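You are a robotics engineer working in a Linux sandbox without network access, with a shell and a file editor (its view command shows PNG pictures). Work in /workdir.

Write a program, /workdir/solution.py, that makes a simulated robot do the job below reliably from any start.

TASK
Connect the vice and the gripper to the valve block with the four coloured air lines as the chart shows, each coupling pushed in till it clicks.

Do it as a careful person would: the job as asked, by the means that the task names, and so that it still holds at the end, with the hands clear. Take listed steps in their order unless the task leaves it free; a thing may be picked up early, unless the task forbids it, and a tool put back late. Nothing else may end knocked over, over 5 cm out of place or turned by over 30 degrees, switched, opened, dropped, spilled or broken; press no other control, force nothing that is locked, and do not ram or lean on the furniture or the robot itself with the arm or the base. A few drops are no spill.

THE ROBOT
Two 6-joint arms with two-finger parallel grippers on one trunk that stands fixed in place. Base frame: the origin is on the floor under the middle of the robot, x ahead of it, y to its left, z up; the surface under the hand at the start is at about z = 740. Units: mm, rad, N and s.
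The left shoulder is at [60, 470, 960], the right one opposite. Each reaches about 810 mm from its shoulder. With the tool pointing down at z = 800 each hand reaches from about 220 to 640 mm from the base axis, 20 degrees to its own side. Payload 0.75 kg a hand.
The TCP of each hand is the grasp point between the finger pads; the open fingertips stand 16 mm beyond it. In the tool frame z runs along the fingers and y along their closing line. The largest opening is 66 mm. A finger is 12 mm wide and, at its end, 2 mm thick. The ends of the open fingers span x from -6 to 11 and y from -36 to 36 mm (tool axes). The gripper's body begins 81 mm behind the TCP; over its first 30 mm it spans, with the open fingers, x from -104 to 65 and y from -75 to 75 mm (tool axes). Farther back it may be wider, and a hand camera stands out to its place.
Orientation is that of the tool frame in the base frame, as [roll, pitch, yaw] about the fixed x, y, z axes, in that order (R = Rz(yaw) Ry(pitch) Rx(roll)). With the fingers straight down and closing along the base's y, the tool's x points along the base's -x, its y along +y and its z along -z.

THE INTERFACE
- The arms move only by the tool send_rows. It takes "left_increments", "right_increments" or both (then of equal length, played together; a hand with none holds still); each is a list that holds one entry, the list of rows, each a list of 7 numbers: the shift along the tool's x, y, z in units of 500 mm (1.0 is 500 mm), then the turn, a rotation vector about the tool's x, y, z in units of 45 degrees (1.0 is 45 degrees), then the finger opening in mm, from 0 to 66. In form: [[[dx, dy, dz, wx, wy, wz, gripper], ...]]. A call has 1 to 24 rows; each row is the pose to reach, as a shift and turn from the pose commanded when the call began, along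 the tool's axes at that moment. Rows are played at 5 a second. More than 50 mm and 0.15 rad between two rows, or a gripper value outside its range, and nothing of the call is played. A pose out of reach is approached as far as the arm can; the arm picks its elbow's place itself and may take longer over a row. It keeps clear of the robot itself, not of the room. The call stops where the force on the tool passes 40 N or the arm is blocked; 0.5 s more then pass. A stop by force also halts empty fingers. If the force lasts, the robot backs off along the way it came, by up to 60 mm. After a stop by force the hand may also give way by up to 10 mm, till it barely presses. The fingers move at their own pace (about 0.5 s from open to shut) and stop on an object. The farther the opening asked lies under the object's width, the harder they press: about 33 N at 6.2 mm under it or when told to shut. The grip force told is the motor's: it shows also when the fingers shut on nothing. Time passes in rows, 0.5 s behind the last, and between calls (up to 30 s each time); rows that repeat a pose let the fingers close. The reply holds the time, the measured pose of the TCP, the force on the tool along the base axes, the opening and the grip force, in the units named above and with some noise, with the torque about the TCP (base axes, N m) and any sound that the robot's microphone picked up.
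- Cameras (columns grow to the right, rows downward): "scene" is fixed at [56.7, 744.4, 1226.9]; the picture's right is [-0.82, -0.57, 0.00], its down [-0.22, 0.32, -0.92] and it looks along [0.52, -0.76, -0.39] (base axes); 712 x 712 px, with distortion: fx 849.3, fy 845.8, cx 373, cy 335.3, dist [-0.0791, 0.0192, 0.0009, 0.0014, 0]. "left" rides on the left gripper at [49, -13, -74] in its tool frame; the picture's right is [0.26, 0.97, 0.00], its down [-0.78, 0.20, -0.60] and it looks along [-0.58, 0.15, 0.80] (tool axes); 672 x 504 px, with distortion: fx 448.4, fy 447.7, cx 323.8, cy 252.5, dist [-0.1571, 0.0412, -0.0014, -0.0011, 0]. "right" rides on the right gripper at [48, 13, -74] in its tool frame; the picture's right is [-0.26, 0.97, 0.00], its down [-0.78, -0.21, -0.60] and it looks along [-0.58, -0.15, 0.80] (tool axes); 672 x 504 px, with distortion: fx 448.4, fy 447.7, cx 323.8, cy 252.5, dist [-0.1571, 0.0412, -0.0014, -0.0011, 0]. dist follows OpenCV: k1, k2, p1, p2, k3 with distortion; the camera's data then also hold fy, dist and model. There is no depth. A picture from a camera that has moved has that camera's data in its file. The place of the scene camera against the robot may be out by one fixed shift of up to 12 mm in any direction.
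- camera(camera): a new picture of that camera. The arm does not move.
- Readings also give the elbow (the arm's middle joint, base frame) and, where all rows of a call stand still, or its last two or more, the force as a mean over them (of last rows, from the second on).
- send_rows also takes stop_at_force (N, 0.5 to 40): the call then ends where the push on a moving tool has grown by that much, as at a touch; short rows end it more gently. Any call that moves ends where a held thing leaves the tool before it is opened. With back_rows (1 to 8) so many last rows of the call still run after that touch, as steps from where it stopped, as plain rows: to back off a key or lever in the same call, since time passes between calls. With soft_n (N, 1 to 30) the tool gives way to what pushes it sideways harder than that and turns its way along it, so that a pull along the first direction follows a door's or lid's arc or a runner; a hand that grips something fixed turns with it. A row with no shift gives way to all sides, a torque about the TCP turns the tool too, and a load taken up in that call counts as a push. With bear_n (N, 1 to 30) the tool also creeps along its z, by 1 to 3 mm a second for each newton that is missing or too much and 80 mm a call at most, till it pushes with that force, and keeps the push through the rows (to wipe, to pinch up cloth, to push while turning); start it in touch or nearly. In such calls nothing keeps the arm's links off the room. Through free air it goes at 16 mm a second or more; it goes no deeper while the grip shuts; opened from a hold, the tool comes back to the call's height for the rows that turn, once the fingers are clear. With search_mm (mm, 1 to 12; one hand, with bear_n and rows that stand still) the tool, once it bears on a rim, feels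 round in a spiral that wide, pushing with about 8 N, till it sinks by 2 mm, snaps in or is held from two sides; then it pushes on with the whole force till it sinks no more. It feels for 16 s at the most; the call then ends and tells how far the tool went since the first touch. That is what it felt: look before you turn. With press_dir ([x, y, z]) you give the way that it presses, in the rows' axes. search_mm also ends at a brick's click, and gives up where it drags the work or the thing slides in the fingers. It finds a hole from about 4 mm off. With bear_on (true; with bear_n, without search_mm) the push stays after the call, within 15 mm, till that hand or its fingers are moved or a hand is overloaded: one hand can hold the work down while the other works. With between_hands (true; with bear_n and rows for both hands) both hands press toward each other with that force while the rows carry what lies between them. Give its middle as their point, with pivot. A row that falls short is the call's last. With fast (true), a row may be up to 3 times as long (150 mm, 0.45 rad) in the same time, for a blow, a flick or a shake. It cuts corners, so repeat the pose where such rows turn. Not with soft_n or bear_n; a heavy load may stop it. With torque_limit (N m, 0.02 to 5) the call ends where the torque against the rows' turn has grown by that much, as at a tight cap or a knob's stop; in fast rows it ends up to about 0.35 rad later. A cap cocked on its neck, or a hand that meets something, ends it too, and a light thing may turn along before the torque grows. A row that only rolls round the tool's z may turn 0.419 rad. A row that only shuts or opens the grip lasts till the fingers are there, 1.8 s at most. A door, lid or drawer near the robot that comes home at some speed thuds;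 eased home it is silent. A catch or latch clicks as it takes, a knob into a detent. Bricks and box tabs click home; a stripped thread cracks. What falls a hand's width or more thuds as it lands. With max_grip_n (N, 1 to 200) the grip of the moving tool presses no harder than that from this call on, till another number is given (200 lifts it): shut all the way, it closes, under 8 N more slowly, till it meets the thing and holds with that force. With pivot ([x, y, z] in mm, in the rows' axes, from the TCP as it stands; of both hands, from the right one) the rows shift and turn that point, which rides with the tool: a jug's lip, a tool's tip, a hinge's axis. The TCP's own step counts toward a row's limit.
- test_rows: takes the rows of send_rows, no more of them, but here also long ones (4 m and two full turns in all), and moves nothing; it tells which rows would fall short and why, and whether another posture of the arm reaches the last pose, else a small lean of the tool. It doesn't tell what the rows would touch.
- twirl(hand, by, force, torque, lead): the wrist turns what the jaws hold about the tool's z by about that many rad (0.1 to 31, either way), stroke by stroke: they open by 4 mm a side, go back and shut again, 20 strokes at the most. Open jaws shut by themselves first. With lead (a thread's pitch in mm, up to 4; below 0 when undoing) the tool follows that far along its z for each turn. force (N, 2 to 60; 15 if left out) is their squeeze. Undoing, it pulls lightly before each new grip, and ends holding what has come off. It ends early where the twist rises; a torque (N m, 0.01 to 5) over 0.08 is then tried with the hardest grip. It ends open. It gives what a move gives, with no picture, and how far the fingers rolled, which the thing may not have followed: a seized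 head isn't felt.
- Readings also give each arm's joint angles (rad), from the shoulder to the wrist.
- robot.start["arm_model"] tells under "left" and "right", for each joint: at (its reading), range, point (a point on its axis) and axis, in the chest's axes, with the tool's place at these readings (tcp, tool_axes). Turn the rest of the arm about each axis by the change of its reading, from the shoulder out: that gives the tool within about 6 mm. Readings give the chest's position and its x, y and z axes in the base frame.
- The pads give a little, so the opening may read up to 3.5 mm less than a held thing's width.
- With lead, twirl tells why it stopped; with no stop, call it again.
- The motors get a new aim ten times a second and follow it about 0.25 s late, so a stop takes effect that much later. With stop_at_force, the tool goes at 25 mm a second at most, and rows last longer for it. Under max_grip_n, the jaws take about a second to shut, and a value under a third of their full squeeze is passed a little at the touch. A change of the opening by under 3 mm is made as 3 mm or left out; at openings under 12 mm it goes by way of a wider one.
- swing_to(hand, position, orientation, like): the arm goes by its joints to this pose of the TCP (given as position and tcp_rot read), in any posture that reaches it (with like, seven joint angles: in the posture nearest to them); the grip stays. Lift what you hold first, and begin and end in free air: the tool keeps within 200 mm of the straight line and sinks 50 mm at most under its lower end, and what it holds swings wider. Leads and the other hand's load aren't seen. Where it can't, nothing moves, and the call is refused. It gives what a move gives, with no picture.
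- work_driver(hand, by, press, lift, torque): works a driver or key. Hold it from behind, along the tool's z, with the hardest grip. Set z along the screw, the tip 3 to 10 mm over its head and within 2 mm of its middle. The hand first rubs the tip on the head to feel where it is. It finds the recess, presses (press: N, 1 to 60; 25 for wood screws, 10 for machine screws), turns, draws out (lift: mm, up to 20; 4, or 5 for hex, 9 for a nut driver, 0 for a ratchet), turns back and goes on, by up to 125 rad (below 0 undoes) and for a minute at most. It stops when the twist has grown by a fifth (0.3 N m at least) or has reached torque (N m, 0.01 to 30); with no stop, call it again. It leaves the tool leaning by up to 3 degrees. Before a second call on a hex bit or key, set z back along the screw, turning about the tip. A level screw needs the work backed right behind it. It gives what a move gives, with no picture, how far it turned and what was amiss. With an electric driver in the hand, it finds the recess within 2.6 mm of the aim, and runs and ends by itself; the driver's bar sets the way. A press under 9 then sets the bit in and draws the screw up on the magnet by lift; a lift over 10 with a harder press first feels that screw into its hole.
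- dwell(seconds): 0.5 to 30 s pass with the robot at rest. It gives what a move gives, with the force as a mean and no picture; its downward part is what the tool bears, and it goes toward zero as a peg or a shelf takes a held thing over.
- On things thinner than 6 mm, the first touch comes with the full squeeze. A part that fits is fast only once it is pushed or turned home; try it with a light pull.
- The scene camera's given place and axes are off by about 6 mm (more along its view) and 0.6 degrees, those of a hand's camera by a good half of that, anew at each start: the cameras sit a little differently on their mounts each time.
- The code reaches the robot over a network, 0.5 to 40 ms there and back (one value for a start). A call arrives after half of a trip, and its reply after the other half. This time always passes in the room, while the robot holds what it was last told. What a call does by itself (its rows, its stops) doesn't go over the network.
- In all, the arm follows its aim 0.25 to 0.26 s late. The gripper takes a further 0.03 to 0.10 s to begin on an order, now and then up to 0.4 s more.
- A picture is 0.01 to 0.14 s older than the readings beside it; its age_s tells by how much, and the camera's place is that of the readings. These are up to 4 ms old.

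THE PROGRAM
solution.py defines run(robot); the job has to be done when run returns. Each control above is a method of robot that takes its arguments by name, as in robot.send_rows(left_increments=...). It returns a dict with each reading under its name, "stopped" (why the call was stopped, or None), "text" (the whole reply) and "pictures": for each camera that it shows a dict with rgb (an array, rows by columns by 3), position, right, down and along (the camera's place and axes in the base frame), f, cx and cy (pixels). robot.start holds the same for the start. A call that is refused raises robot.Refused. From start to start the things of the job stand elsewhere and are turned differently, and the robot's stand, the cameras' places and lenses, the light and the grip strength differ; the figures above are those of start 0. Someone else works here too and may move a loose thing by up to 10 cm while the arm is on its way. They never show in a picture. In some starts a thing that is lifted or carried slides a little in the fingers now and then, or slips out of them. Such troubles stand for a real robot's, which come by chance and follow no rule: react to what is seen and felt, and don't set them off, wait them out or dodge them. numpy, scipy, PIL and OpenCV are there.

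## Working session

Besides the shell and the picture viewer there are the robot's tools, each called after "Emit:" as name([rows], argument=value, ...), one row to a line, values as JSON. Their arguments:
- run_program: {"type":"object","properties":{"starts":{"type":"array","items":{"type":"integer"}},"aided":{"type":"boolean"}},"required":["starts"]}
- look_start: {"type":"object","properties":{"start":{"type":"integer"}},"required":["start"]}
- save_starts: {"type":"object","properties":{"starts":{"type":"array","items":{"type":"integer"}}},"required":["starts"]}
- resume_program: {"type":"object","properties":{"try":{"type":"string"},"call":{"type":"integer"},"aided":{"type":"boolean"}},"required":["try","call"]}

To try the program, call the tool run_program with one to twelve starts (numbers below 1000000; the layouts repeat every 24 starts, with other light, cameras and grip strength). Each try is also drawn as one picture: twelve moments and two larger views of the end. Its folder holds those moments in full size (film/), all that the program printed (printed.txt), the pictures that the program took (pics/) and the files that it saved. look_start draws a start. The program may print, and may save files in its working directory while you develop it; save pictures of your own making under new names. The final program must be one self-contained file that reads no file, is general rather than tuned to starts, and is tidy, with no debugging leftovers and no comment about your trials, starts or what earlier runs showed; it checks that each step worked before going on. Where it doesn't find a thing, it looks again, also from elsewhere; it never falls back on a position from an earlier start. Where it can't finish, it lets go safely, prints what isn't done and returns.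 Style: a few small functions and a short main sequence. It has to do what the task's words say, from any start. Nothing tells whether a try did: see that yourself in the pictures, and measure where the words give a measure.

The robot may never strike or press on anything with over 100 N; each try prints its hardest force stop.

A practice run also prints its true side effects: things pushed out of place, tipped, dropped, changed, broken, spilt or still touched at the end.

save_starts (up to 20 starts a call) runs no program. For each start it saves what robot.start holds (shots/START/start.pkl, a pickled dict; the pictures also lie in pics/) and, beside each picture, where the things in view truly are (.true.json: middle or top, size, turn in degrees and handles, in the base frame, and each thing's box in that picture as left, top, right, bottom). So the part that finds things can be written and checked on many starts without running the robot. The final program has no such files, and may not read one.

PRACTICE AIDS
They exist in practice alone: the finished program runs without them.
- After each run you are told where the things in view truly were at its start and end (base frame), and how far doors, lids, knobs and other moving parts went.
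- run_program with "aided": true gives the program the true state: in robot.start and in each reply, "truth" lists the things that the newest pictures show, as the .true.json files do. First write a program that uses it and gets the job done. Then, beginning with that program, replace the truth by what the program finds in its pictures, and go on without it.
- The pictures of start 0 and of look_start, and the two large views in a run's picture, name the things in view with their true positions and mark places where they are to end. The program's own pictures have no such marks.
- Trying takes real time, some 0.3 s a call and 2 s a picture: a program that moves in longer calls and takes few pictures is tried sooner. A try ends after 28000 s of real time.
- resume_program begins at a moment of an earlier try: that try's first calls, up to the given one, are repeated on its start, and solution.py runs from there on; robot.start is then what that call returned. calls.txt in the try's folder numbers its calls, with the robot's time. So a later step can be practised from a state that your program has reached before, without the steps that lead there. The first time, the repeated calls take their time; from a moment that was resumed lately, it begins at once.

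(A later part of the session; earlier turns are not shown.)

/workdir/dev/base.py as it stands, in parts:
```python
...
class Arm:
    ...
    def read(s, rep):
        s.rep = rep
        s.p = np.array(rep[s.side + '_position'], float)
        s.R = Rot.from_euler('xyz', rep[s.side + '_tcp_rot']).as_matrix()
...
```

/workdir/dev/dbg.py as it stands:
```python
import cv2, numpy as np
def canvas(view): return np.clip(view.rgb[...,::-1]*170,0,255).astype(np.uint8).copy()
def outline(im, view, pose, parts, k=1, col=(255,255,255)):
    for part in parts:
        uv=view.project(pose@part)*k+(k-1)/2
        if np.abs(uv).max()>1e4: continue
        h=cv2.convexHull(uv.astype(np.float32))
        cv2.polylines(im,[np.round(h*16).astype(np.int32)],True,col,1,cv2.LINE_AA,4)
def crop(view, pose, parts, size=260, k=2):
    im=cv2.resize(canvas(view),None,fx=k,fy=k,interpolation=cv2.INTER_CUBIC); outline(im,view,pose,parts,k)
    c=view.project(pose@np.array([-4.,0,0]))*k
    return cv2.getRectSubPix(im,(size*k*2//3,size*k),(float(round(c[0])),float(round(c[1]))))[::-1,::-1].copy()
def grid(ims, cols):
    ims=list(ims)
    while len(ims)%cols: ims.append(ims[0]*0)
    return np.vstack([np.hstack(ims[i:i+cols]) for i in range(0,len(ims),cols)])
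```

Emit:
run_program(starts=[49,54,45,73,58,64,67,50])

```text
start 49: the program ran to its end; ended at 1153 s after 686 calls; force stops 0; side effects: none; picture: runs/040_start49/film.png
truly, at the start (base frame, mm): blue air line middle [466.0, 274.0, 744.0]; blue coupling middle [399.0, 146.0, 747.0], turned 46.0 degrees; blue coupling middle [445.0, 131.0, 747.0], turned 85.0 degrees; yellow air line middle [291.0, -245.0, 744.0]; yellow coupling middle [306.0, -101.0, 747.0], turned -10.0 degrees; yellow coupling middle [352.0, -114.0, 747.0], turned 11.0 degrees; red air line middle [499.0, -247.0, 744.0]; red coupling middle [449.0, -113.0, 747.0], turned 107.0 degrees; red coupling middle [496.0, -104.0, 747.0], turned 104.0 degrees; green air line middle [271.0, 114.0, 742.0]; green coupling middle [326.0, -19.0, 747.0], turned -136.0 degrees; green coupling middle [367.0, 7.0, 747.0], turned -155.0 degrees
truly, at the end (base frame, mm): blue air line middle [403.0, 55.0, 764.0]; blue coupling middle [533.0, -60.0, 782.0], turned -90.0 degrees; blue coupling middle [533.0, 176.0, 782.0], turned 91.0 degrees; yellow air line middle [404.0, 103.0, 765.0]; yellow coupling middle [533.0, 224.0, 782.0], turned -88.0 degrees; yellow coupling middle [533.0, -20.0, 782.0], turned 90.0 degrees; red air line middle [404.0, -101.0, 768.0]; red coupling middle [533.0, 20.0, 782.0], turned 90.0 degrees; red coupling middle [533.0, -224.0, 782.0], turned -90.0 degrees; green air line middle [404.0, -56.0, 763.0]; green coupling middle [533.0, -176.0, 782.0], turned -91.0 degrees; green coupling middle [533.0, 60.0, 782.0], turned 91.0 degrees
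All eight couplings clicked home.

start 54: the program ran to its end; ended at 1166 s after 701 calls; force stops 0; side effects: none; picture: runs/040_start54/film.png
truly, at the start (base frame, mm): blue air line middle [375.0, 177.0, 744.0]; blue coupling middle [416.0, 38.0, 747.0], turned 75.0 degrees; blue coupling middle [458.0, 59.0, 747.0], turned 128.0 degrees; yellow air line middle [332.0, -287.0, 744.0]; yellow coupling middle [299.0, -146.0, 747.0], turned 43.0 degrees; yellow coupling middle [347.0, -143.0, 747.0], turned 117.0 degrees; red air line middle [484.0, -207.0, 744.0]; red coupling middle [412.0, -83.0, 747.0], turned 117.0 degrees; red coupling middle [456.0, -66.0, 747.0], turned 114.0 degrees; green air line middle [278.0, 226.0, 743.0]; green coupling middle [326.0, 91.0, 747.0], turned -144.0 degrees; green coupling middle [361.0, 110.0, 747.0], turned -159.0 degrees
truly, at the end (base frame, mm): blue air line middle [421.0, 59.0, 772.0]; blue coupling middle [533.0, -60.0, 782.0], turned 90.0 degrees; blue coupling middle [533.0, 176.0, 782.0], turned -89.0 degrees; yellow air line middle [404.0, 102.0, 763.0]; yellow coupling middle [533.0, 224.0, 782.0], turned -74.0 degrees; yellow coupling middle [533.0, -20.0, 782.0], turned 90.0 degrees; red air line middle [405.0, -101.0, 768.0]; red coupling middle [533.0, 20.0, 782.0], turned 92.0 degrees; red coupling middle [533.0, -224.0, 782.0], turned -86.0 degrees; green air line middle [404.0, -58.0, 761.0]; green coupling middle [533.0, -176.0, 782.0], turned 92.0 degrees; green coupling middle [533.0, 60.0, 782.0], turned 92.0 degrees
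All eight couplings clicked home.

start 45: the program ran to its end; ended at 1090 s after 663 calls; force stops 0; side effects: none; picture: runs/040_start45/film.png
truly, at the start (base frame, mm): blue air line middle [386.0, 300.0, 744.0]; blue coupling middle [374.0, 157.0, 747.0], turned 69.0 degrees; blue coupling middle [421.0, 161.0, 747.0], turned 108.0 degrees; yellow air line middle [245.0, -174.0, 744.0]; yellow coupling middle [256.0, -30.0, 747.0], turned 10.0 degrees; yellow coupling middle [303.0, -42.0, 747.0], turned 50.0 degrees; red air line middle [334.0, -228.0, 744.0]; red coupling middle [370.0, -89.0, 747.0], turned 72.0 degrees; red coupling middle [413.0, -109.0, 747.0], turned 69.0 degrees; green air line middle [299.0, 193.0, 744.0]; green coupling middle [304.0, 49.0, 747.0], turned 119.0 degrees; green coupling middle [351.0, 59.0, 747.0], turned 88.0 degrees
truly, at the end (base frame, mm): blue air line middle [354.0, 104.0, 765.0]; blue coupling middle [483.0, -10.0, 782.0], turned 92.0 degrees; blue coupling middle [483.0, 226.0, 782.0], turned 91.0 degrees; yellow air line middle [354.0, 152.0, 765.0]; yellow coupling middle [483.0, 274.0, 782.0], turned 90.0 degrees; yellow coupling middle [483.0, 30.0, 782.0], turned 89.0 degrees; red air line middle [355.0, -51.0, 765.0]; red coupling middle [483.0, 70.0, 782.0], turned -89.0 degrees; red coupling middle [483.0, -174.0, 782.0], turned 81.0 degrees; green air line middle [354.0, -7.0, 763.0]; green coupling middle [483.0, -126.0, 782.0], turned -91.0 degrees; green coupling middle [483.0, 110.0, 782.0], turned -73.0 degrees
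All eight couplings clicked home.

start 73: the program ran to its end; ended at 1239 s after 730 calls; force stops 0; side effects: none; picture: runs/040_start73/film.png
truly, at the start (base frame, mm): blue air line middle [466.0, 274.0, 744.0]; blue coupling middle [399.0, 146.0, 747.0], turned 46.0 degrees; blue coupling middle [445.0, 131.0, 747.0], turned 85.0 degrees; yellow air line middle [291.0, -245.0, 744.0]; yellow coupling middle [306.0, -101.0, 747.0], turned -10.0 degrees; yellow coupling middle [352.0, -114.0, 747.0], turned 11.0 degrees; red air line middle [499.0, -247.0, 744.0]; red coupling middle [449.0, -113.0, 747.0], turned 107.0 degrees; red coupling middle [496.0, -104.0, 747.0], turned 104.0 degrees; green air line middle [271.0, 114.0, 742.0]; green coupling middle [326.0, -19.0, 747.0], turned -136.0 degrees; green coupling middle [367.0, 7.0, 747.0], turned -155.0 degrees
truly, at the end (base frame, mm): blue air line middle [403.0, 54.0, 764.0]; blue coupling middle [533.0, -60.0, 782.0], turned -141.0 degrees; blue coupling middle [533.0, 176.0, 782.0], turned 91.0 degrees; yellow air line middle [404.0, 102.0, 764.0]; yellow coupling middle [533.0, 224.0, 782.0], turned -87.0 degrees; yellow coupling middle [533.0, -20.0, 782.0], turned 90.0 degrees; red air line middle [415.0, -98.0, 780.0]; red coupling middle [533.0, 20.0, 782.0], turned -90.0 degrees; red coupling middle [533.0, -224.0, 782.0], turned 90.0 degrees; green air line middle [404.0, -57.0, 762.0]; green coupling middle [533.0, -176.0, 782.0], turned -98.0 degrees; green coupling middle [533.0, 60.0, 782.0], turned 97.0 degrees
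All eight couplings clicked home.

start 58: the program ran to its end; ended at 1225 s after 724 calls; force stops 1, the hardest at 40 N; side effects: none; picture: runs/040_start58/film.png
truly, at the start (base frame, mm): blue air line middle [440.0, 350.0, 744.0]; blue coupling middle [393.0, 213.0, 747.0], turned 55.0 degrees; blue coupling middle [441.0, 205.0, 747.0], turned 94.0 degrees; yellow air line middle [375.0, -40.0, 747.0]; yellow coupling middle [395.0, 105.0, 747.0], turned -10.0 degrees; yellow coupling middle [445.0, 85.0, 748.0], turned -104.0 degrees; red air line middle [455.0, -151.0, 744.0]; red coupling middle [396.0, -16.0, 747.0], turned 96.0 degrees; red coupling middle [472.0, -7.0, 747.0], turned 138.0 degrees; green air line middle [249.0, 399.0, 744.0]; green coupling middle [268.0, 257.0, 747.0], turned 158.0 degrees; green coupling middle [314.0, 271.0, 747.0], turned 139.0 degrees
truly, at the end (base frame, mm): blue air line middle [359.0, 153.0, 777.0]; blue coupling middle [483.0, 40.0, 782.0], turned 91.0 degrees; blue coupling middle [483.0, 276.0, 782.0], turned 91.0 degrees; yellow air line middle [355.0, 205.0, 762.0]; yellow coupling middle [483.0, 324.0, 782.0], turned -89.0 degrees; yellow coupling middle [483.0, 80.0, 782.0], turned -86.0 degrees; red air line middle [355.0, -2.0, 764.0]; red coupling middle [483.0, 120.0, 782.0], turned -89.0 degrees; red coupling middle [483.0, -124.0, 782.0], turned 87.0 degrees; green air line middle [354.0, 42.0, 765.0]; green coupling middle [483.0, -76.0, 782.0], turned -91.0 degrees; green coupling middle [483.0, 160.0, 782.0], turned 91.0 degrees
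All eight couplings clicked home.

start 64: the program ran to its end; ended at 1294 s after 748 calls; force stops 0; side effects: none; picture: runs/040_start64/film.png
truly, at the start (base frame, mm): blue air line middle [475.0, 300.0, 744.0]; blue coupling middle [455.0, 157.0, 747.0], turned 66.0 degrees; blue coupling middle [503.0, 159.0, 747.0], turned 105.0 degrees; yellow air line middle [436.0, -106.0, 744.0]; yellow coupling middle [413.0, 37.0, 747.0], turned 36.0 degrees; yellow coupling middle [462.0, 35.0, 747.0], turned 115.0 degrees; red air line middle [424.0, -211.0, 745.0]; red coupling middle [395.0, -72.0, 747.0], turned 5.0 degrees; red coupling middle [426.0, -68.0, 747.0], turned -77.0 degrees; green air line middle [356.0, 248.0, 744.0]; green coupling middle [302.0, 114.0, 747.0], turned 96.0 degrees; green coupling middle [349.0, 104.0, 747.0], turned 65.0 degrees
truly, at the end (base frame, mm): blue air line middle [402.0, 55.0, 767.0]; blue coupling middle [533.0, -60.0, 782.0], turned -104.0 degrees; blue coupling middle [533.0, 176.0, 782.0], turned 91.0 degrees; yellow air line middle [405.0, 101.0, 761.0]; yellow coupling middle [533.0, 224.0, 782.0], turned -89.0 degrees; yellow coupling middle [533.0, -20.0, 782.0], turned -90.0 degrees; red air line middle [405.0, -100.0, 766.0]; red coupling middle [533.0, 20.0, 782.0], turned 91.0 degrees; red coupling middle [533.0, -224.0, 782.0], turned 90.0 degrees; green air line middle [404.0, -58.0, 763.0]; green coupling middle [533.0, -176.0, 782.0], turned -98.0 degrees; green coupling middle [533.0, 60.0, 782.0], turned 91.0 degrees
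All eight couplings clicked home.

start 67: the program ran to its end; ended at 1038 s after 621 calls; force stops 0; side effects: none; picture: runs/040_start67/film.png
truly, at the start (base frame, mm): blue air line middle [420.0, 272.0, 745.0]; blue coupling middle [418.0, 132.0, 747.0], turned -138.0 degrees; blue coupling middle [454.0, 135.0, 749.0], turned -71.0 degrees; yellow air line middle [384.0, -111.0, 744.0]; yellow coupling middle [378.0, 33.0, 747.0], turned 22.0 degrees; yellow coupling middle [425.0, 28.0, 747.0], turned 113.0 degrees; red air line middle [397.0, -212.0, 747.0]; red coupling middle [348.0, -77.0, 748.0], turned -80.0 degrees; red coupling middle [393.0, -68.0, 748.0], turned -80.0 degrees; green air line middle [296.0, 213.0, 744.0]; green coupling middle [262.0, 71.0, 747.0], turned 71.0 degrees; green coupling middle [309.0, 72.0, 747.0], turned 97.0 degrees
truly, at the end (base frame, mm): blue air line middle [353.0, 55.0, 766.0]; blue coupling middle [483.0, -60.0, 782.0], turned 90.0 degrees; blue coupling middle [483.0, 176.0, 782.0], turned 92.0 degrees; yellow air line middle [355.0, 101.0, 762.0]; yellow coupling middle [483.0, 224.0, 782.0], turned -89.0 degrees; yellow coupling middle [483.0, -20.0, 782.0], turned -87.0 degrees; red air line middle [354.0, -99.0, 770.0]; red coupling middle [483.0, 20.0, 782.0], turned 88.0 degrees; red coupling middle [483.0, -224.0, 782.0], turned 90.0 degrees; green air line middle [373.0, -59.0, 768.0]; green coupling middle [483.0, -176.0, 782.0], turned -91.0 degrees; green coupling middle [483.0, 60.0, 781.0], turned -86.0 degrees
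All eight couplings clicked home.

start 50: the program ran to its end; ended at 1087 s after 645 calls; force stops 1, the hardest at 40 N; side effects: none; picture: runs/040_start50/film.png
truly, at the start (base frame, mm): blue air line middle [351.0, 301.0, 744.0]; blue coupling middle [401.0, 165.0, 747.0], turned -30.0 degrees; blue coupling middle [443.0, 190.0, 747.0], turned 150.0 degrees; yellow air line middle [322.0, -242.0, 744.0]; yellow coupling middle [270.0, -107.0, 747.0], turned 51.0 degrees; yellow coupling middle [317.0, -98.0, 747.0], turned 125.0 degrees; red air line middle [462.0, -189.0, 744.0]; red coupling middle [404.0, -60.0, 747.0], turned 107.0 degrees; red coupling middle [449.0, -44.0, 747.0], turned 115.0 degrees; green air line middle [393.0, 215.0, 750.0]; green coupling middle [344.0, 80.0, 747.0], turned 20.0 degrees; green coupling middle [392.0, 75.0, 747.0], turned -30.0 degrees
truly, at the end (base frame, mm): blue air line middle [352.0, 110.0, 765.0]; blue coupling middle [483.0, -10.0, 782.0], turned 95.0 degrees; blue coupling middle [483.0, 226.0, 782.0], turned 92.0 degrees; yellow air line middle [354.0, 153.0, 765.0]; yellow coupling middle [483.0, 274.0, 782.0], turned -89.0 degrees; yellow coupling middle [483.0, 30.0, 782.0], turned 88.0 degrees; red air line middle [355.0, -48.0, 765.0]; red coupling middle [483.0, 70.0, 782.0], turned -92.0 degrees; red coupling middle [483.0, -174.0, 782.0], turned 71.0 degrees; green air line middle [353.0, -3.0, 765.0]; green coupling middle [483.0, -126.0, 782.0], turned -91.0 degrees; green coupling middle [483.0, 110.0, 782.0], turned -91.0 degrees
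All eight couplings clicked home.
```

```bash
cd /workdir && python3 dev/an.py '040_*' 2>&1 | cut -c1-900; for s in 58 50; do echo == $s; grep -n -B8 -A6 -i "stopped\|force on the tool" runs/040_start$s/printed.txt | cut -c1-260 | head -60; done
```

```text
===== 040_start45
@37 p15 ygrb as-r H(0.03,r) w5 as-b H(0.0,l) w5 as-g H(0.1,l) w5 [ched as far as the arm can: row 7 (row 7: the arm can't take that pose from this posture; short by 9.0 mm and 0.017 rad)] fast in-y H(-3.0,r) w0 as-g H(0.08,l) w5 in-y H(-2.48,r) w5
@185 p43 r yellow 264,-34,90>vO/None c0.0 w15 put0.64
@200 p46 l yellow 392,114,4>vO/0 c0.0 w15 f.... R8 *. OK
@239 p52 l yellow 395,27,-50>C/0 c0.0 w15 f. *. OK
@268 p58
@279 p62 l green 264,392,-100>gO/None c0.31 w14 put0.9
@295 p65 l green 346,264,50>A/0 c0.0 w15 f. *. OK
@329 p72 r green 377,-108,-56>gO/0 c0.0 w15 f.... R7 R9 *. OK
@373 p79
@384 p83 r red 359,-248,100>B/None c0.0 w15 put0.56
@399 p86 r red 447,-206,-20>gC/0 c0.0 w15 f. *. OK
@428 p92 l red 404,1,30>B/0 c0.0 w15 f. *. OK
@457 p98
@468 p102 l blue 398,340,-80>D/-12 c0.08 w15 f. *. OK
@497 p108 l blue 465,281,42>vC/0 c1.26! w5 put0.31
@515 p110 [thud] l blue 392,345,62>vC/0 c0.0 w15 f.... *. OK
@548 p116 kO w15.... kC w14.... kA w15.... kB w15.... kC w15.... kD w15.... kO w15.... kC w15....
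===== 040_start49
@37 p15 ygbr as-b H(0.01,l) w5 as-r H(0.04,r) w5 in-g H(-2.04,l) w5 in-y H(-3.36,r) w5 as-g H(0.0,l) w5
@165 p39 r yellow 301,-105,92>vO/None c0.0 w15 put0.65
@181 p42 r yellow 429,-35,-18>C/12 c0.0 w15 f. *. OK
@214 p49 l yellow 439,118,40>vO/0 c0.0 w15 f. *. OK
@247 p56
@258 p60 l green 281,286,-100>gO/None c0.0 w15 put0.84
@273 p63 l green 420,224,42>A/0 c0.31 w15 f... *. OK
@308 p70 r green 429,-104,-42>gO/0 c0.0 w15 f. *. OK
@340 p77
@351 p81 l blue 402,299,-92>D/None c0.0 w15 put0.69
@367 p84 l blue 450,218,38>vC/0 c2.95 B H(0.51,l) w5
@403 p92 l blue 349,92,-64>D/None c0.0 w15 put0.4
@419 p95 r blue 433,-93,-34>D/0 c0.0 w15 f. *. OK
@452 p102 l blue 487,185,38>vC/0 c0.0 w15 [slip] fast
@470 p106 l blue 492,169,30>vC/0 c0.0 w15 f. *. OK
@500 p112
@511 p116 r red 433,-291,90>B/None c0.0 w15 f. *. OK
@540 p122 r red 495,-228,-40>gC/0 c0.2 w13 f. *. OK
@570 p128 kO w15.... kC w15.... kA w15.... kB w13.... kC w15.... kD w15.... kO w13.... kC w13....
===== 040_start50
@37 p15 ygrb as-r H(0.0,r) w5 as-bx H(0.12,l) w5 [slip] fast as-g H(0.0,l) w5 as-b H(1.55,l) w5 as-gx H(0.16,l) w5 as-bx H(0.4,l) w5
@185 p43 r yellow 265,-107,100>vO/None c0.0 w15 put0.72
@202 p46 r yellow 390,-18,-10>C/12 c0.0 w15 f... *. OK
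@234 p52 l yellow 410,143,30>vO/0 c0.0 w15 f. *. OK
@267 p59
@278 p63 l green 254,380,-100>gO/None c0.65 w13 put0.88
@295 p66 l green 356,254,52>A/0 c0.81 w13 f *. OK
@328 p73 r green 370,-110,-50>gO/0 c0.0 w15 f *. OK
@359 p80
@370 p84 r red 407,-246,100>B/None c0.0 w15 put0.56
@385 p87 r red 426,-184,-12>gC/0 c0.0 w15 f. *. OK
@414 p93 l red 396,3,38>B/0 c0.0 w15 f. *. OK
@443 p99
@454 p103 l blue 389,344,-100>D/-6 c0.54 w15 f. *. OK
@483 p109 l blue 457,246,20>vC/0 c1.14! w8 put0.34 [F]
@500 p111 l blue 383,179,20>vC/0 c0.0 w15 f. *. OK
@530 p117 kO w15.... kC w15.... kA w13.... kB w15.... kC w15.... kD w15.... kO w15.... kC w15....
===== 040_start54
@37 p15 ygbr as-b H(0.1,l) w5 as-r H(0.01,r) w5 in-g H(-2.06,l) w5 as-g H(0.13,l) w5
@135 p35 r yellow 296,-148,92>vO/None c0.0 w16 put0.71
@151 p38 r yellow 426,-68,-20>C/12 c0.0 w16 f. *. OK
@184 p45 l yellow 440,109,40>vO/0 c0.0 w15 f... *. OK
@220 p52
@231 p56 l green 301,292,-102>gO/None c0.0 w15 put0.85
@247 p59 in-g H(-3.14,l) w5 r green 427,-83,-54>gO/0 c0.0 w16 f. *. OK
@323 p78 l green 450,58,50>A/0 c0.0 w16 f *. OK
@354 p85
@365 p89 l blue 382,306,-104>D/None c0.0 w15 put0.71
@381 p92 l blue 475,208,30>vC/0 c3.05! B H(0.29,l) w4 [slip] fast
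@419 p101 l blue 426,226,66>vC/0 c0.0 w15 f. *. OK
@451 p108 r blue 426,-55,-62>D/0 c0.0 w15 f. *. OK
@480 p114
@491 p118 r red 414,-297,90>B/None c0.0 w15 put0.85 FAIL
@510 p122 r red 437,-173,-12>gC/0 c1.2! w4 put0.16
@527 p124 r red 431,-224,-10>gC/0 c0.0 w16 f. *. OK
@556 p130 l red 405,-20,50>B/-12 c1.44 w15 f. *. OK
@586 p136 kO w15.... kC w15.... kA w15.... kB w14.... kC w16.... kD w15.... kO w15.... kC w15....
===== 040_start58
@37 p15 yrgb as-rx H(0.16,r) w0 as-b H(0.05,l) w5 in-g H(-3.64,l) w4 as-rx H(0.72,r) w0 as-g H(0.18,l) w5 as-rx H(1.0,r) w0 as-rx H(0.89,r) w5
@208 p47 l yellow 400,99,72>vO/0 c0.0 w15 f.... R9... *. OK
@248 p53 l yellow 463,112,-30>C/0 c0.0 w15 f. *. OK
@277 p59
@288 p63 r red 383,-237,90>B/None c1.32! w5 put0.62
@303 p65 r red 444,-138,-18>gC/0 c0.0 w15 f. *. OK
@334 p71 l red 395,52,44>B/0 c0.0 w15 f. *. OK
@363 p77
@374 p81 l green 279,386,-90>gO/None c0.31 w15 put0.81
@390 p84 l green 305,256,66>A/0 c1.18! w7 put0.27
@412 p87 l green 387,176,18>A/0 c0.0 w15 f. *. OK
@445 p94 r green 387,-64,-40>gO/0 c0.0 w15 f *. OK
@478 p101
@489 p105 l blue 407,394,-80>D/0 c0.0 w15 f... *. OK
@521 p111 l blue 459,347,40>vC/0 c3.67! B H(8.26,r) w5
@550 p117 l blue 480,287,54>vC/0 c1.2! w4 put0.31 [F]
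@570 p120 l blue 377,342,90>vC/0 c0.0 w15 f..... R7 *. OK
@609 p126 kO w15.... kC w13.... kA w15.... kB w15.... kC w15.... kD w15.... kO w15.... kC w15....
===== 040_start64
@46 p18 ygbr as-b H(0.0,l) w5 as-g H(0.04,l) w5 as-rx H(0.0,r) w5
@124 p34 l yellow 419,40,90>vO/0 c1.0! w15 put0.33
@142 p36 l yellow 448,227,20>vO/0 c0.0 w15 f... *. OK
@173 p42 l yellow 494,72,-30>C/-24 c0.0 w15 f... *. OK
@203 p48
@215 p52 l green 317,292,-92>gO/None c0.0 w15 put0.84
@231 p55 l green 441,212,36>A/-6 c2.91! B H(1.61,l) w0
@261 p62 l green 441,212,36>A/-6 c3.35! B H(2.36,l) w0
@291 p69 l green 443,213,32>A/-6 c3.45 B H(2.42,l) w0
@321 p76 r green 432,-82,-42>gO/0 c0.0 w15 f. *. OK
@353 p83 l green 374,167,80>A/-6 c0.66 w13 f *. OK
@384 p90
@395 p94 l blue 438,292,-90>D/None c0.0 w15 put0.64
@411 p97 l blue 482,228,36>vC/0 c3.32 B H(3.25,l) w0
@439 p103 r blue 438,-72,-34>D/0 c0.0 w15 f *. OK
@471 p110 l blue 480,228,28>vC/0 c2.97 B H(2.1,l) w5
@502 p117 l blue 310,232,90>vC/0 c0.0 w15 f. *. OK
@532 p123
@543 p127 r red 322,-320,90>B/None c0.0 w15 put0.96
@559 p130 l red 420,105,30>B/-12 c0.0 w15 f. *. OK
@592 p137 r red 400,-203,-60>gC/0 c0.0 w15 f... R8 *. OK
@632 p144 kO w13.... kC w15.... kA w13.... kB w13.... kC w15.... kD w16.... kO w15.... kC w15....
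===== 040_start67
@37 p15 ygbr as-b H(0.0,l) w5 as-g H(0.17,l) w0 as-rx H(0.17,r) w5 as-g H(0.21,l) w5
@136 p35 l yellow 384,41,80>vO/0 c0.15 w15 put0.18 FAIL
@157 p39 l yellow 391,228,20>vO/0 c0.0 w15 f.. * OK
@186 p45 l yellow 433,80,-30>C/-12 c0.0 w15 f *. OK
@213 p51
@225 p55 l green 287,291,-98>gO/None c0.0 w15 put0.81
@240 p58 l green 399,204,32>A/0 c3.04 B H(0.48,l) w4
@278 p67 l green 327,184,86>A/0 c0.23 w15 f. *. OK
@311 p74 r green 430,-64,-54>gO/0 c0.0 w15 f. *. OK
@340 p80
@351 p84 l blue 392,292,-100>D/None c0.12 w13 put0.94
@368 p87 l blue 472,184,20>vC/0 c0.06 w13 f. *. OK
@400 p94 r blue 432,-71,-50>D/0 c0.06 w13 f... *. OK
@434 p101
@445 p105 r red 263,-315,100>B/12 c0.0 w15 f. *. OK
@474 p111 r red 415,-242,-50>gC/0 c0.0 w15 f. *. OK
@505 p117 kO w13.... kC w13.... kA w14.... kB w15.... kC w13.... kD w14.... kO w13.... kC w15....
===== 040_start73
@37 p15 ygbr as-b H(0.0,l) w5 as-r H(0.03,r) w5 in-g H(-2.23,l) w5 in-y H(-3.39,r) w0 as-g H(0.02,l) w5 in-y H(-2.71,r) w5
@188 p43 r yellow 305,-112,90>vO/None c0.0 w15 put0.65
@203 p46 r yellow 433,-42,-10>C/12 c0.0 w15 f f *. OK
@247 p56 l yellow 445,116,40>vO/0 c0.0 w15 f. *. OK
@280 p63
@291 p67 l green 293,336,-100>gO/None c0.0 w15 put0.91
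@307 p70 l green 373,216,60>A/0 c0.0 w15 f... *. OK
@343 p77 r green 428,-110,-42>gO/0 c0.0 w15 f *. OK
@374 p84
@385 p88 l blue 441,292,-82>D/None c0.0 w15 put0.68
@401 p91 r blue 437,-90,-40>D/0 c0.0 w15 f *. OK
@433 p98 l blue 484,226,42>vC/0 c1.32! w5 put0.31
@452 p101 [thud] l blue 469,284,50>vC/0 c0.0 w15 f. *. OK
@482 p107
@494 p111 r red 450,-292,90>B/None c0.0 w15 put0.71 FAIL
@515 p115 l red 431,88,30>B/-12 c0.0 w15 f. *. OK
@548 p122 r red 468,-178,-30>gC/0 c3.07 B H(inf,N) H(inf,N) H(inf,N) H(inf,N) H(inf,N) H(inf,N) H(inf,N) H(2.17,l) w5
@582 p129 r red 427,-183,-40>gC/0 c0.0 w15 f. *. OK
@614 p136 kO w15.... kC w13.... kA w16.... kB w15.... kC w15.... kD w15.... kO w15.... kC w15....
== 58
== 50
```

View /workdir/runs/040_start58/film.png

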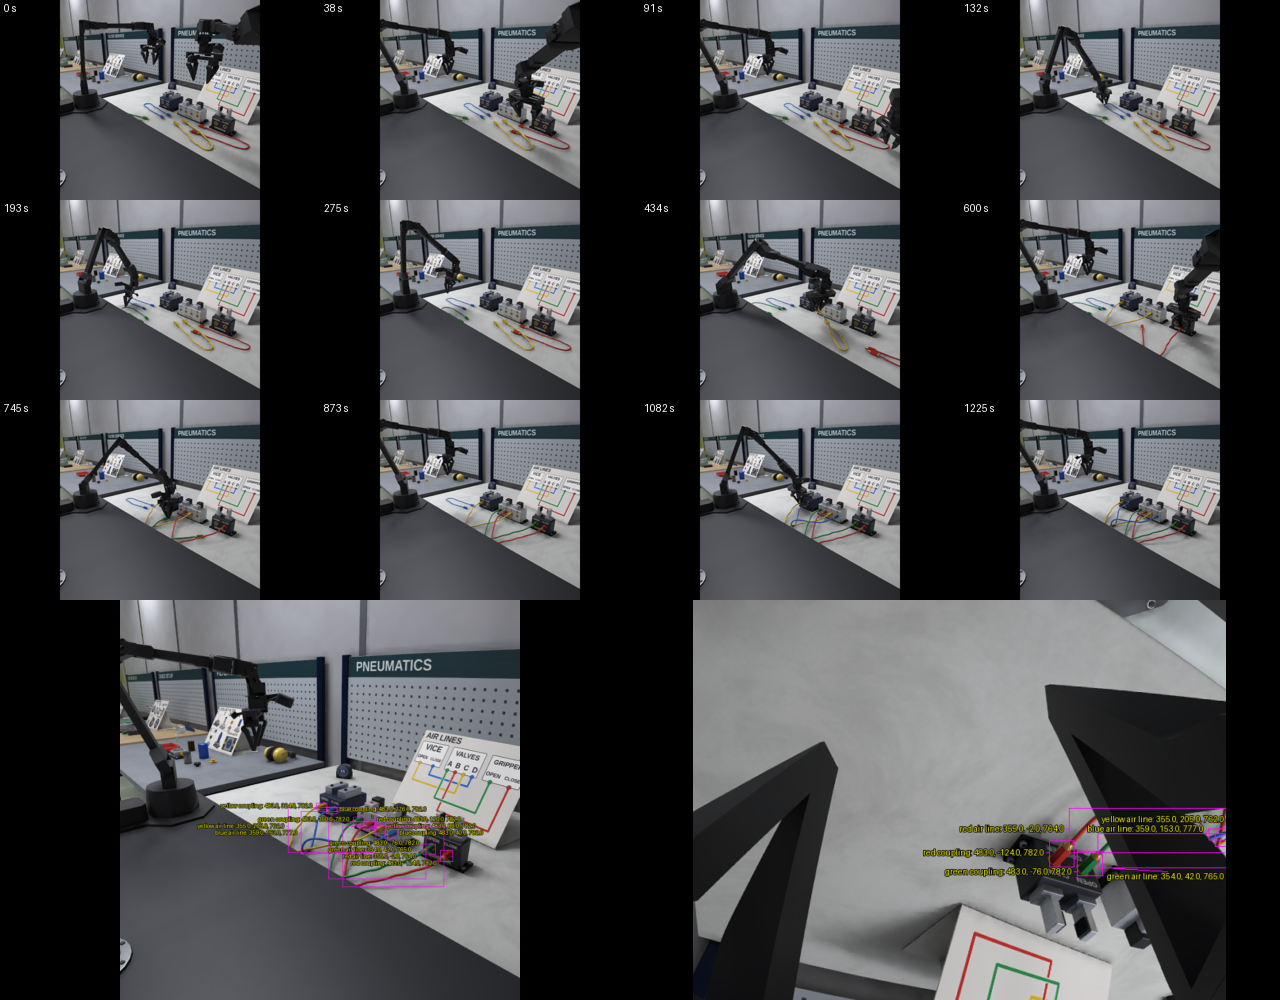

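```bash
cd /workdir && for s in 58 50; do echo == $s; ls runs/040_start$s; grep -n "EV" runs/040_start$s/printed.txt | grep -v snap | cut -c1-300; done; cat dev/tracer.py | head -80
```

```text
== 58
calls.txt
dbg
film
film.png
log.txt
pics
printed.txt
solution.py
state
== 50
calls.txt
dbg
film
film.png
log.txt
pics
printed.txt
solution.py
state
import numpy as np, cv2, os, pickle
import dbg
from scipy.spatial.transform import Rotation
np.set_printoptions(suppress=True, linewidth=200, precision=1)
N = [0]; CALLS = [0]; ORDER = []
def log(*a):
    with open('log.txt', 'a') as f: print(*a, file=f)
def fmt(p):
    return f"{p.pos.round(1)} hpr{np.round(Rotation.from_matrix(p.rot).as_euler('ZYX', degrees=True), 1)}"
def trace(G, kind, *a):
    if kind == 'call':
        CALLS[0] += 1
        ex = [l for l in a[0]['text'].split('\n') if 'heard' in l or 'stopped in' in l or 'out of reach' in l]
        if ex: log('EV', CALLS[0], *ex)
    elif kind == 'order':
        ORDER[:] = a[0]
    elif kind == 'state':
        job, colour = a
        st = dict(call=CALLS[0], row=(job.row.pos, job.row.rot), wiring=job.wiring, seated=set(job.seated), tried=[(p.pos, p.rot) for p in job.tried],
                  last=job.arms.index(job.last_arm), order=list(ORDER), colour=colour, sides=job.sides, lanes=job.lanes, unheard=set(job.unheard),
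                  arms=[dict(bias=x.bias, camera_shift=x.camera_shift, lead=x.lead, opening=x.opening) for x in job.arms])
        os.makedirs('state', exist_ok=True); pickle.dump(st, open(f'state/{CALLS[0]}.pkl', 'wb'))
        log('state', CALLS[0], colour)
    elif kind == 'truth':
        arm, port = a
        ts = [t for t in arm.truth or [] if 'coupling' in t['name'] and np.linalg.norm(np.array(t['centre']) - port.pos + (17, 0, 0)) < 16]
        if ts: log('truth', ts[0]['centre'], ts[0]['tilt'])
    elif kind == 'move':
        arm, target = a; tw = target.twist_to(arm.pose)
        t = arm.t
        extra = [l for l in arm.text.split('\n') if not l.startswith(('left', 'right', 'chest', 't:', 'stops so far'))]
        log(f"    mv {arm.side[0]} t={t} {target.pos.round(0)} {arm.angles_of(target)[0].round(0)} err {tw[:3].round(1)} {np.degrees(np.linalg.norm(tw[3:])):.1f} F{arm.force} w{arm.width}", )
    elif kind == 'pic':
        name, view, couplings, rings = a[:4]
        im = dbg.canvas(view)
        for p in couplings: dbg.outline(im, view, p, [G['NIPPLE'], G['HEXAGON'], G['FERRULE']])
        for p in rings: dbg.outline(im, view, p, [G['lathe']([(0, G['RING_RADIUS'])], 32)], col=(255, 0, 255))
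        N[0] += 1; im = im[::-1, ::-1].copy()
        cv2.putText(im, f'{N[0]} {name}', (35, 45), 0, 0.8, (0, 255, 255), 2)
        os.makedirs('dbg', exist_ok=True); cv2.imwrite(f'dbg/{N[0]:03d}.jpg', im)
        pickle.dump(dict(call=CALLS[0], cam=(view.camera.pos, view.camera.rot), name=name, couplings=[(p.pos, p.rot) for p in couplings]), open(f'dbg/{N[0]:03d}.pkl', 'wb'))
        log(f'  pic {N[0]} {name}', *[fmt(x) if hasattr(x, 'rot') else np.round(x, 2) if isinstance(x, (float, np.floating, np.ndarray)) else x for x in a[4:]])
    else:
        log(kind, *[fmt(x) if hasattr(x, 'rot') else np.round(x, 2) if isinstance(x, (float, np.floating, np.ndarray)) else x for x in a])
```

```bash
cd /workdir && for s in 58 50; do echo == $s; grep -n -B16 -A8 "stopped in" runs/040_start$s/log.txt | cut -c1-260; done
```

```text
== 58
682-    mv l t=989.5 [ 311.  351. 1063.] [-88.   0. -24.] err [ 2.1 -0.8 -4.3] 1.2 F[-5.1  4.1 -3.4] w66.1
683-  pic 119 over [([480.0, 287.0, 748.0], 54, 1.0)]
684-WORK left blue [479.8 287.3 747.5] hpr[54.  0.  0.] vice CLOSE 0
685-    mv l t=998.2 [461. 247. 842.] [65.  0.  8.] err [ 0.6 -0.1  1.7] 0.1 F[-0.1  0.3  2.5] w66.1
686-  pic 120 lying [480.7 286.8 745.6] hpr[52.6  2.7 -1.5] 0.98
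687-grip 1.2 False [-36.6   0.   21.4] hpr[180. -18. 180.]
688-    mv l t=1001.4 [451. 248. 776.] [53.  0. 18.] err [-0.6 -0.7 -1.2] 0.4 F[ 0.  -0.1  3.2] w28.0
689-    mv l t=1002.6 [454. 251. 764.] [53.  0. 18.] err [ 0.1 -0.3  1.3] 0.3 F[ 1.2 -0.6  3.2] w28.0
690-    mv l t=1003.7 [455. 253. 758.] [53.  0. 18.] err [ 2.8 -0.4  0.9] 0.7 F[-3.2  1.4  5.3] w28.0
691-    mv l t=1004.6 [455. 254. 756.] [53.  0. 18.] err [ 2.1 -1.3  3.6] 0.5 F[ 4.2 -3.2  8.9] w27.7
692-    mv l t=1005.6 [457. 252. 760.] [52. -0. 18.] err [-1.9  1.3 -0.5] 0.5 F[ 6.7 -5.7 -2.6] w28.3
693-gripped 4.2 33.3 1
694-    mv l t=1009.2 [450. 247. 848.] [53.  0. 18.] err [-3.7  0.7 -5.3] 0.4 F[-0.4  0.3 -5.9] w4.2
695-put 0.31 [406.3 241.2 748.5] hpr[0.3 0.  0. ]
696-    mv l t=1011.9 [364. 242. 831.] [ 0.  0. 18.] err [2.3 1.  3.4] 0.6 F[ 5.6 -5.  -4.1] w4.2
697-    mv l t=1014.3 [364. 242. 761.] [ 0.  0. 18.] err [-1.4  1.1 -1.4] 0.5 F[-3.6  3.9  7.6] w4.2
698:EV 569 stopped in row 1 (left hand): the force on the tool passed its limit at 40 N (the readings are from after the stop); the commanded pose is now the measured one
699-    mv l t=1016.5 [350. 247. 802.] [ 0.  1. 18.] err [-0.8 -1.5 -1.1] 0.4 F[ 4.2 -3.7 -6.7] w28.3
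700-state 570 blue
701-    mv l t=1017.8 [349. 245. 865.] [ 0.  1. 18.] err [-0.6 -0.1 -1.3] 0.3 F[ 1.3  0.8 -5.1] w28.3
702-    mv l t=1023.0 [ 311.  351. 1063.] [-88.   0. -24.] err [-0.4  0.5  1.1] 0.5 F[ 1.4 -1.  -3.6] w66.1
703-  pic 121 over [([377.0, 342.0, 748.0], 90, 1.0)]
704-WORK left blue [377.2 342.5 747.5] hpr[90.  0.  0.] vice CLOSE 0
705-    mv l t=1032.3 [377. 297. 842.] [90.  0.  8.] err [-1.1  0.4 -1.8] 0.5 F[ 1.6 -0.4  3.1] w66.1
706-  pic 122 lying [376.4 343.6 746.8] hpr[84.5 18.5  8.1] 0.95
== 50
81-    mv l t=125.1 [ 290.  380. 1010.] [-40.   0.  -0.] err [ 2.6  2.5 -1.2] 0.2 F[ 5.2 -1.9  2.2] w65.9
82-    mv r t=128.5 [ 305. -368. 1063.] [ 88.   0. -24.] err [ 0.7  1.9 -2.3] 0.9 F[-4.7 -4.  -2.9] w65.9
83-  pic 20 map
84-  pic 21 map
85-  pic 22 map
86-  pic 23 map
87-ASIDE blue ['green'] 80 290 251.25 False
88-HAUL 0.12 left [295.8 395.4 756.7] hpr[-161.7   17.6  167.4] 9 [413.6 614.8 766.7] hpr[170.7  17.6 167.4]
89-    mv r t=132.3 [ 290. -380. 1010.] [40.  0. -0.] err [-1.  -0.2  3.2] 1.0 F[5.3 2.3 2.4] w65.9
90-    mv l t=136.2 [286. 382. 869.] [22. 12. 18.] err [ 1.7 -0.  -1.3] 0.3 F[ 0.8 -1.1  4. ] w28.0
91-    mv l t=138.6 [291. 389. 777.] [22. 12. 18.] err [-2.2  0.4 -0.8] 0.2 F[ 0.3 -1.7  2.6] w28.0
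92-    mv l t=139.7 [294. 392. 766.] [22. 12. 18.] err [1.  0.3 1.3] 0.2 F[-4.3  1.6  3.4] w28.0
93-    mv l t=140.8 [295. 394. 760.] [22. 12. 18.] err [ 0.9 -1.1  2.6] 0.2 F[-11.7   4.   22.5] w26.9
94-    mv l t=141.7 [296. 393. 764.] [22. 12. 18.] err [ 0.1  0.2 -0.4] 0.0 F[-4.3  0.3  2.7] w27.0
95-gripped 4.6 33.3 4
96-    mv l t=145.2 [302. 381. 855.] [24. 26. 24.] err [ 1.1  0.2 -0.9] 0.7 F[-0.5  0.4 -5.6] w4.6
97:EV 80 stopped in row 17 (left hand): the held thing left the tool; the commanded pose is now the measured one
98-    mv l t=149.6 [414. 615. 767.] [-5. 12. 18.] err [ -80.9 -298.1  292.7] 48.4 F[0.5 1.1 0.8] w0.0
99-FAST [0.5 1.1 0.8] 0.0
100-    mv l t=152.3 [ 323.  279. 1083.] [33. 48. 39.] err [ 2.4 -0.5 -2.2] 0.6 F[-4.6  6.8 -2.7] w28.0
101-    mv l t=161.4 [ 309.  302. 1063.] [-88.   0. -24.] err [-1.6  0.8 -1.4] 0.5 F[-4.8  4.5 -3.1] w65.9
102-    mv l t=164.8 [ 290.  380. 1010.] [-40.   0.  -0.] err [-1.4 -1.   4.1] 0.8 F[ 4.9 -2.7  2.9] w65.9
103-    mv r t=168.2 [ 306. -198. 1063.] [ 88.   0. -24.] err [ 1.5  2.  -6.9] 1.4 F[-4.1 -7.4 -3.1] w65.9
104-    mv r t=170.2 [ 305. -368. 1063.] [ 88.   0. -24.] err [ 0.5 -2.6  0.7] 1.0 F[5.8 4.5 3.3] w65.9
105-    mv r t=173.4 [ 290. -380. 1010.] [40.  0. -0.] err [-1.2  2.1  0.8] 0.4 F[5.6 2.6 1.5] w65.9
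--
606-    mv l t=865.8 [470.  -0. 865.] [-0. -7. 21.] err [-0.2 -0.4 -0.6] 0.3 F[ 1.5 -1.3 -5.1] w28.3
607-    mv l t=871.9 [ 309.  302. 1063.] [-88.   0. -24.] err [-1.1  2.7  3.8] 1.3 F[ 6.2 -6.6  2.1] w65.9
608-  pic 110 over [([457.0, 246.0, 748.0], 20, 1.0)]
609-WORK left blue [456.6 246.2 747.5] hpr[20.  0.  0.] vice CLOSE 0
610-    mv l t=878.7 [413. 236. 842.] [12.  0.  8.] err [-1.7 -0.3 -3.1] 0.4 F[ 1.8 -0.4  2.4] w65.9
611-  pic 111 lying [459.4 243.7 745.6] hpr[22.4 -1.4  0.5] 1.0
612-grip 1.14 False [-23.2  -0.   19.2] hpr[-180.  -18. -180.]
613-    mv l t=881.9 [427. 230. 778.] [22.  0. 18.] err [-0.  -0.3  0.8] 0.4 F[-4.5  3.3  3.5] w28.0
614-    mv l t=883.3 [431. 232. 766.] [22.  0. 18.] err [0.9 0.6 0.3] 0.4 F[-4.2  3.5  3.8] w28.0
615-    mv l t=884.4 [432. 233. 761.] [22.  0. 18.] err [ 1.9 -1.9  0.8] 0.7 F[0.2 0.  3.6] w28.0
616-    mv l t=885.3 [433. 233. 758.] [22.  0. 18.] err [ 0.6 -2.1  3.1] 0.7 F[-3.4  2.6  4.4] w27.7
617-gripped 7.7 32.9 1
618-    mv l t=889.0 [426. 231. 850.] [22.  0. 18.] err [-3.7  1.9 -4.5] 1.1 F[ 0.  -0.5 -5.3] w7.5
619-put 0.34 [382.8 171.2 748.5] hpr[-0.3  0.   0. ]
620-    mv l t=890.9 [355. 172. 831.] [-1.  0. 18.] err [5.  4.5 0.6] 0.8 F[ 5.1 -6.2 -3.4] w7.5
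621-    mv l t=893.2 [355. 172. 761.] [-1.  0. 18.] err [-1.7 -0.1 -0.3] 0.5 F[-3.1  2.9  5. ] w7.5
622:EV 499 stopped in row 1 (left hand): the force on the tool passed its limit at 40 N (the readings are from after the stop); the commanded pose is now the measured one
623-    mv l t=895.3 [340. 174. 803.] [-1.  1. 18.] err [-1.5  1.  -4.2] 0.4 F[ 4.2 -4.7 -4.6] w27.7
624-state 500 blue
625-    mv l t=896.6 [339. 175. 865.] [-1.  1. 18.] err [-0.4 -1.3  2.2] 0.3 F[ 0.5 -0.9 -6.1] w27.7
626-    mv l t=901.8 [ 309.  302. 1063.] [-88.   0. -24.] err [-1.   1.3  1. ] 0.6 F[ 0.   0.2 -4. ] w65.8
627-  pic 112 over [([383.0, 179.0, 748.0], 20, 1.0)]
628-WORK left blue [382.9 178.7 747.5] hpr[20.  0.  0.] vice CLOSE 0
629-    mv l t=908.8 [341. 163. 842.] [20.  0.  8.] err [ 0.   1.2 -2. ] 0.5 F[ 0.2 -1.1  4.2] w65.8
630-  pic 113 lying [383.4 177.4 751.1] hpr[ 18.3   1.9 -11.2] 0.95
```

```bash
cd /workdir && python3 - <<'E'
import cv2,numpy as np
ims=[cv2.imread(f'runs/040_start{s}/dbg/{n:03d}.jpg') for s,n in ((58,119),(58,121),(58,122),(50,110),(50,112),(50,113))]
ims=[cv2.resize(i,None,fx=0.8,fy=0.8) for i in ims]
cv2.imwrite('v/a.png',np.vstack([np.hstack(ims[:3]),np.hstack(ims[3:])]))
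E
```

```text
(no output)
```

View /workdir/v/a.png

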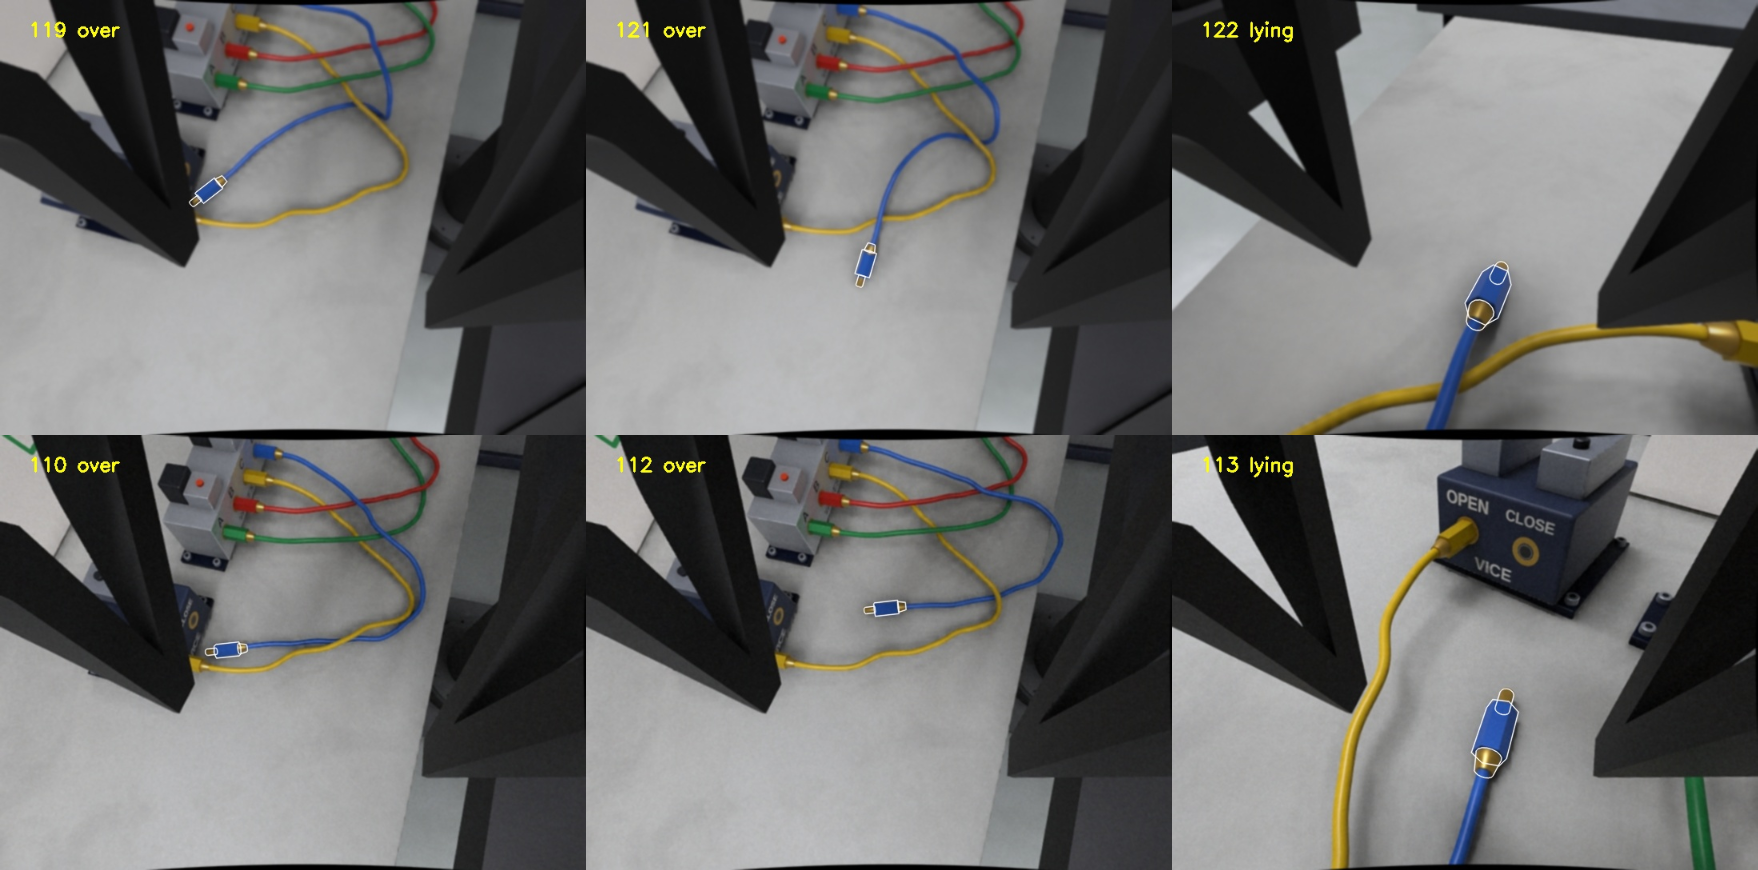

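```bash
cd /workdir && sed -n '566,572p' runs/040_start58/calls.txt | cut -c1-400; python3 - <<'E'
import glob,re,numpy as np
rows=[]
for f in sorted(glob.glob('runs/0[34]*_start*/log.txt')):
    L=open(f).read().split('\n')
    for i,l in enumerate(L):
        if l.startswith('put '):
            ms=[x for x in L[i+1:i+6]]
            try:
                m=[x for x in ms if x.startswith('    mv')][1]
            except: continue
            e=re.search(r'err \[(.*?)\].*F\[(.*?)\] w(.*)',m)
            rows.append((float(e[1].split()[2]),float(e[2].split()[2]),float(e[3]),any('passed its limit' in x for x in ms),f))
print(len(rows))
a=np.array([r[:4] for r in rows],float)
for lo,hi in((0,9),(9,20)):
    s=a[(a[:,2]>lo)&(a[:,2]<=hi)]
    print(lo,hi,len(s),np.percentile(s[:,0],[5,25,50,75,95]),np.percentile(s[:,1],[5,25,50,75,95,100]),s[:,3].sum())
print([r for r in rows if r[3]])
print(sorted([r[:4] for r in rows if r[2]<9]))
E
grep -c "passed its limit" runs/0[34]*/log.txt | grep -v ":0"
```

```text
566 1009.2 s send_rows
567 1011.9 s send_rows
568 1014.3 s send_rows
569 1015.0 s send_rows
570 1016.5 s send_rows
571 1017.8 s send_rows
572 1023.0 s send_rows
115
0 9 19 [-1.13 -0.3   0.2   2.25  3.89] [ 1.4   2.85  4.1   5.15 14.97 17.4 ] 3.0
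9 20 92 [-0.735  0.6    1.4    2.9    7.2  ] [ 1.9    2.6    3.     3.625  7.045 17.8  ] 1.0
[(-1.0, 17.4, 4.3, True, 'runs/031_start26/log.txt'), (-6.5, -5.4, 28.5, True, 'runs/031_start29/log.txt'), (2.2, 3.1, 15.3, True, 'runs/031_start29/log.txt'), (-2.4, -5.4, 27.7, True, 'runs/031_start56/log.txt'), (-6.9, -3.9, 28.0, True, 'runs/031_start68/log.txt'), (-0.3, 5.0, 7.5, True, 'runs/040_start50/log.txt'), (-1.4, 7.6, 4.2, True, 'runs/040_start58/log.txt')]
[(-1.4, 7.6, 4.2, True), (-1.1, 5.3, 5.0, False), (-1.0, 17.4, 4.3, True), (-0.3, 0.5, 6.7, False), (-0.3, 3.4, 4.3, False), (-0.3, 5.0, 7.5, True), (-0.3, 14.7, 4.6, False), (-0.1, 1.5, 6.5, False), (-0.1, 2.8, 5.0, False), (0.2, 4.2, 5.2, False), (1.4, 2.9, 4.9, False), (1.6, 2.6, 6.6, False), (1.8, 4.8, 5.0, False), (1.9, 2.6, 6.4, False), (2.6, 4.1, 4.3, False), (2.8, 3.3, 6.5, False), (3.5, 4.2, 6.6, False), (3.6, 5.4, 4.0, False), (6.5, 2.9, 5.1, False)]
runs/031_start26/log.txt:1
runs/031_start29/log.txt:13
runs/031_start40/log.txt:1
runs/031_start46/log.txt:3
runs/031_start56/log.txt:2
runs/031_start68/log.txt:5
runs/032_start46/log.txt:2
runs/033_start46/log.txt:2
runs/037_start25/log.txt:5
runs/037_start30/log.txt:1
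runs/040_start50/log.txt:1
runs/040_start58/log.txt:1
```

```bash
cd /workdir && python3 - <<'E'
import glob,re,numpy as np
for f in sorted(glob.glob('runs/0[34][07]_start*/log.txt')):
    L=open(f).read().split('\n')
    for i,l in enumerate(L):
        if l.startswith('HAUL') and 'None' not in l:
            j=next((k for k in range(i,i+16) if L[k].startswith('gripped')),None)
            if j is None: continue
            w=float(L[j].split()[1])
            prev=[x for x in L[j-3:j]]
            def s(m):
                e=re.search(r'\[(.*?)\] \[(.*?)\] err \[(.*?)\].*F\[(.*?)\] w(.*)',m)
                return f"z{e[1].split()[2]} e{e[3].split()[2]} F{e[4].split()[2]}" if e else ''
            e=re.search(r'\[(.*?)\] \[(.*?)\] err',L[j-1])
            print(f[5:16],'MISS' if w<2 else '    ',w,L[j].split()[3],l.split()[2],e[1],'|',e[2],'|',[s(p) for p in prev])
E
```

```text
Traceback (most recent call last):
  File "<stdin>", line 14, in <module>
IndexError: list index out of range
```

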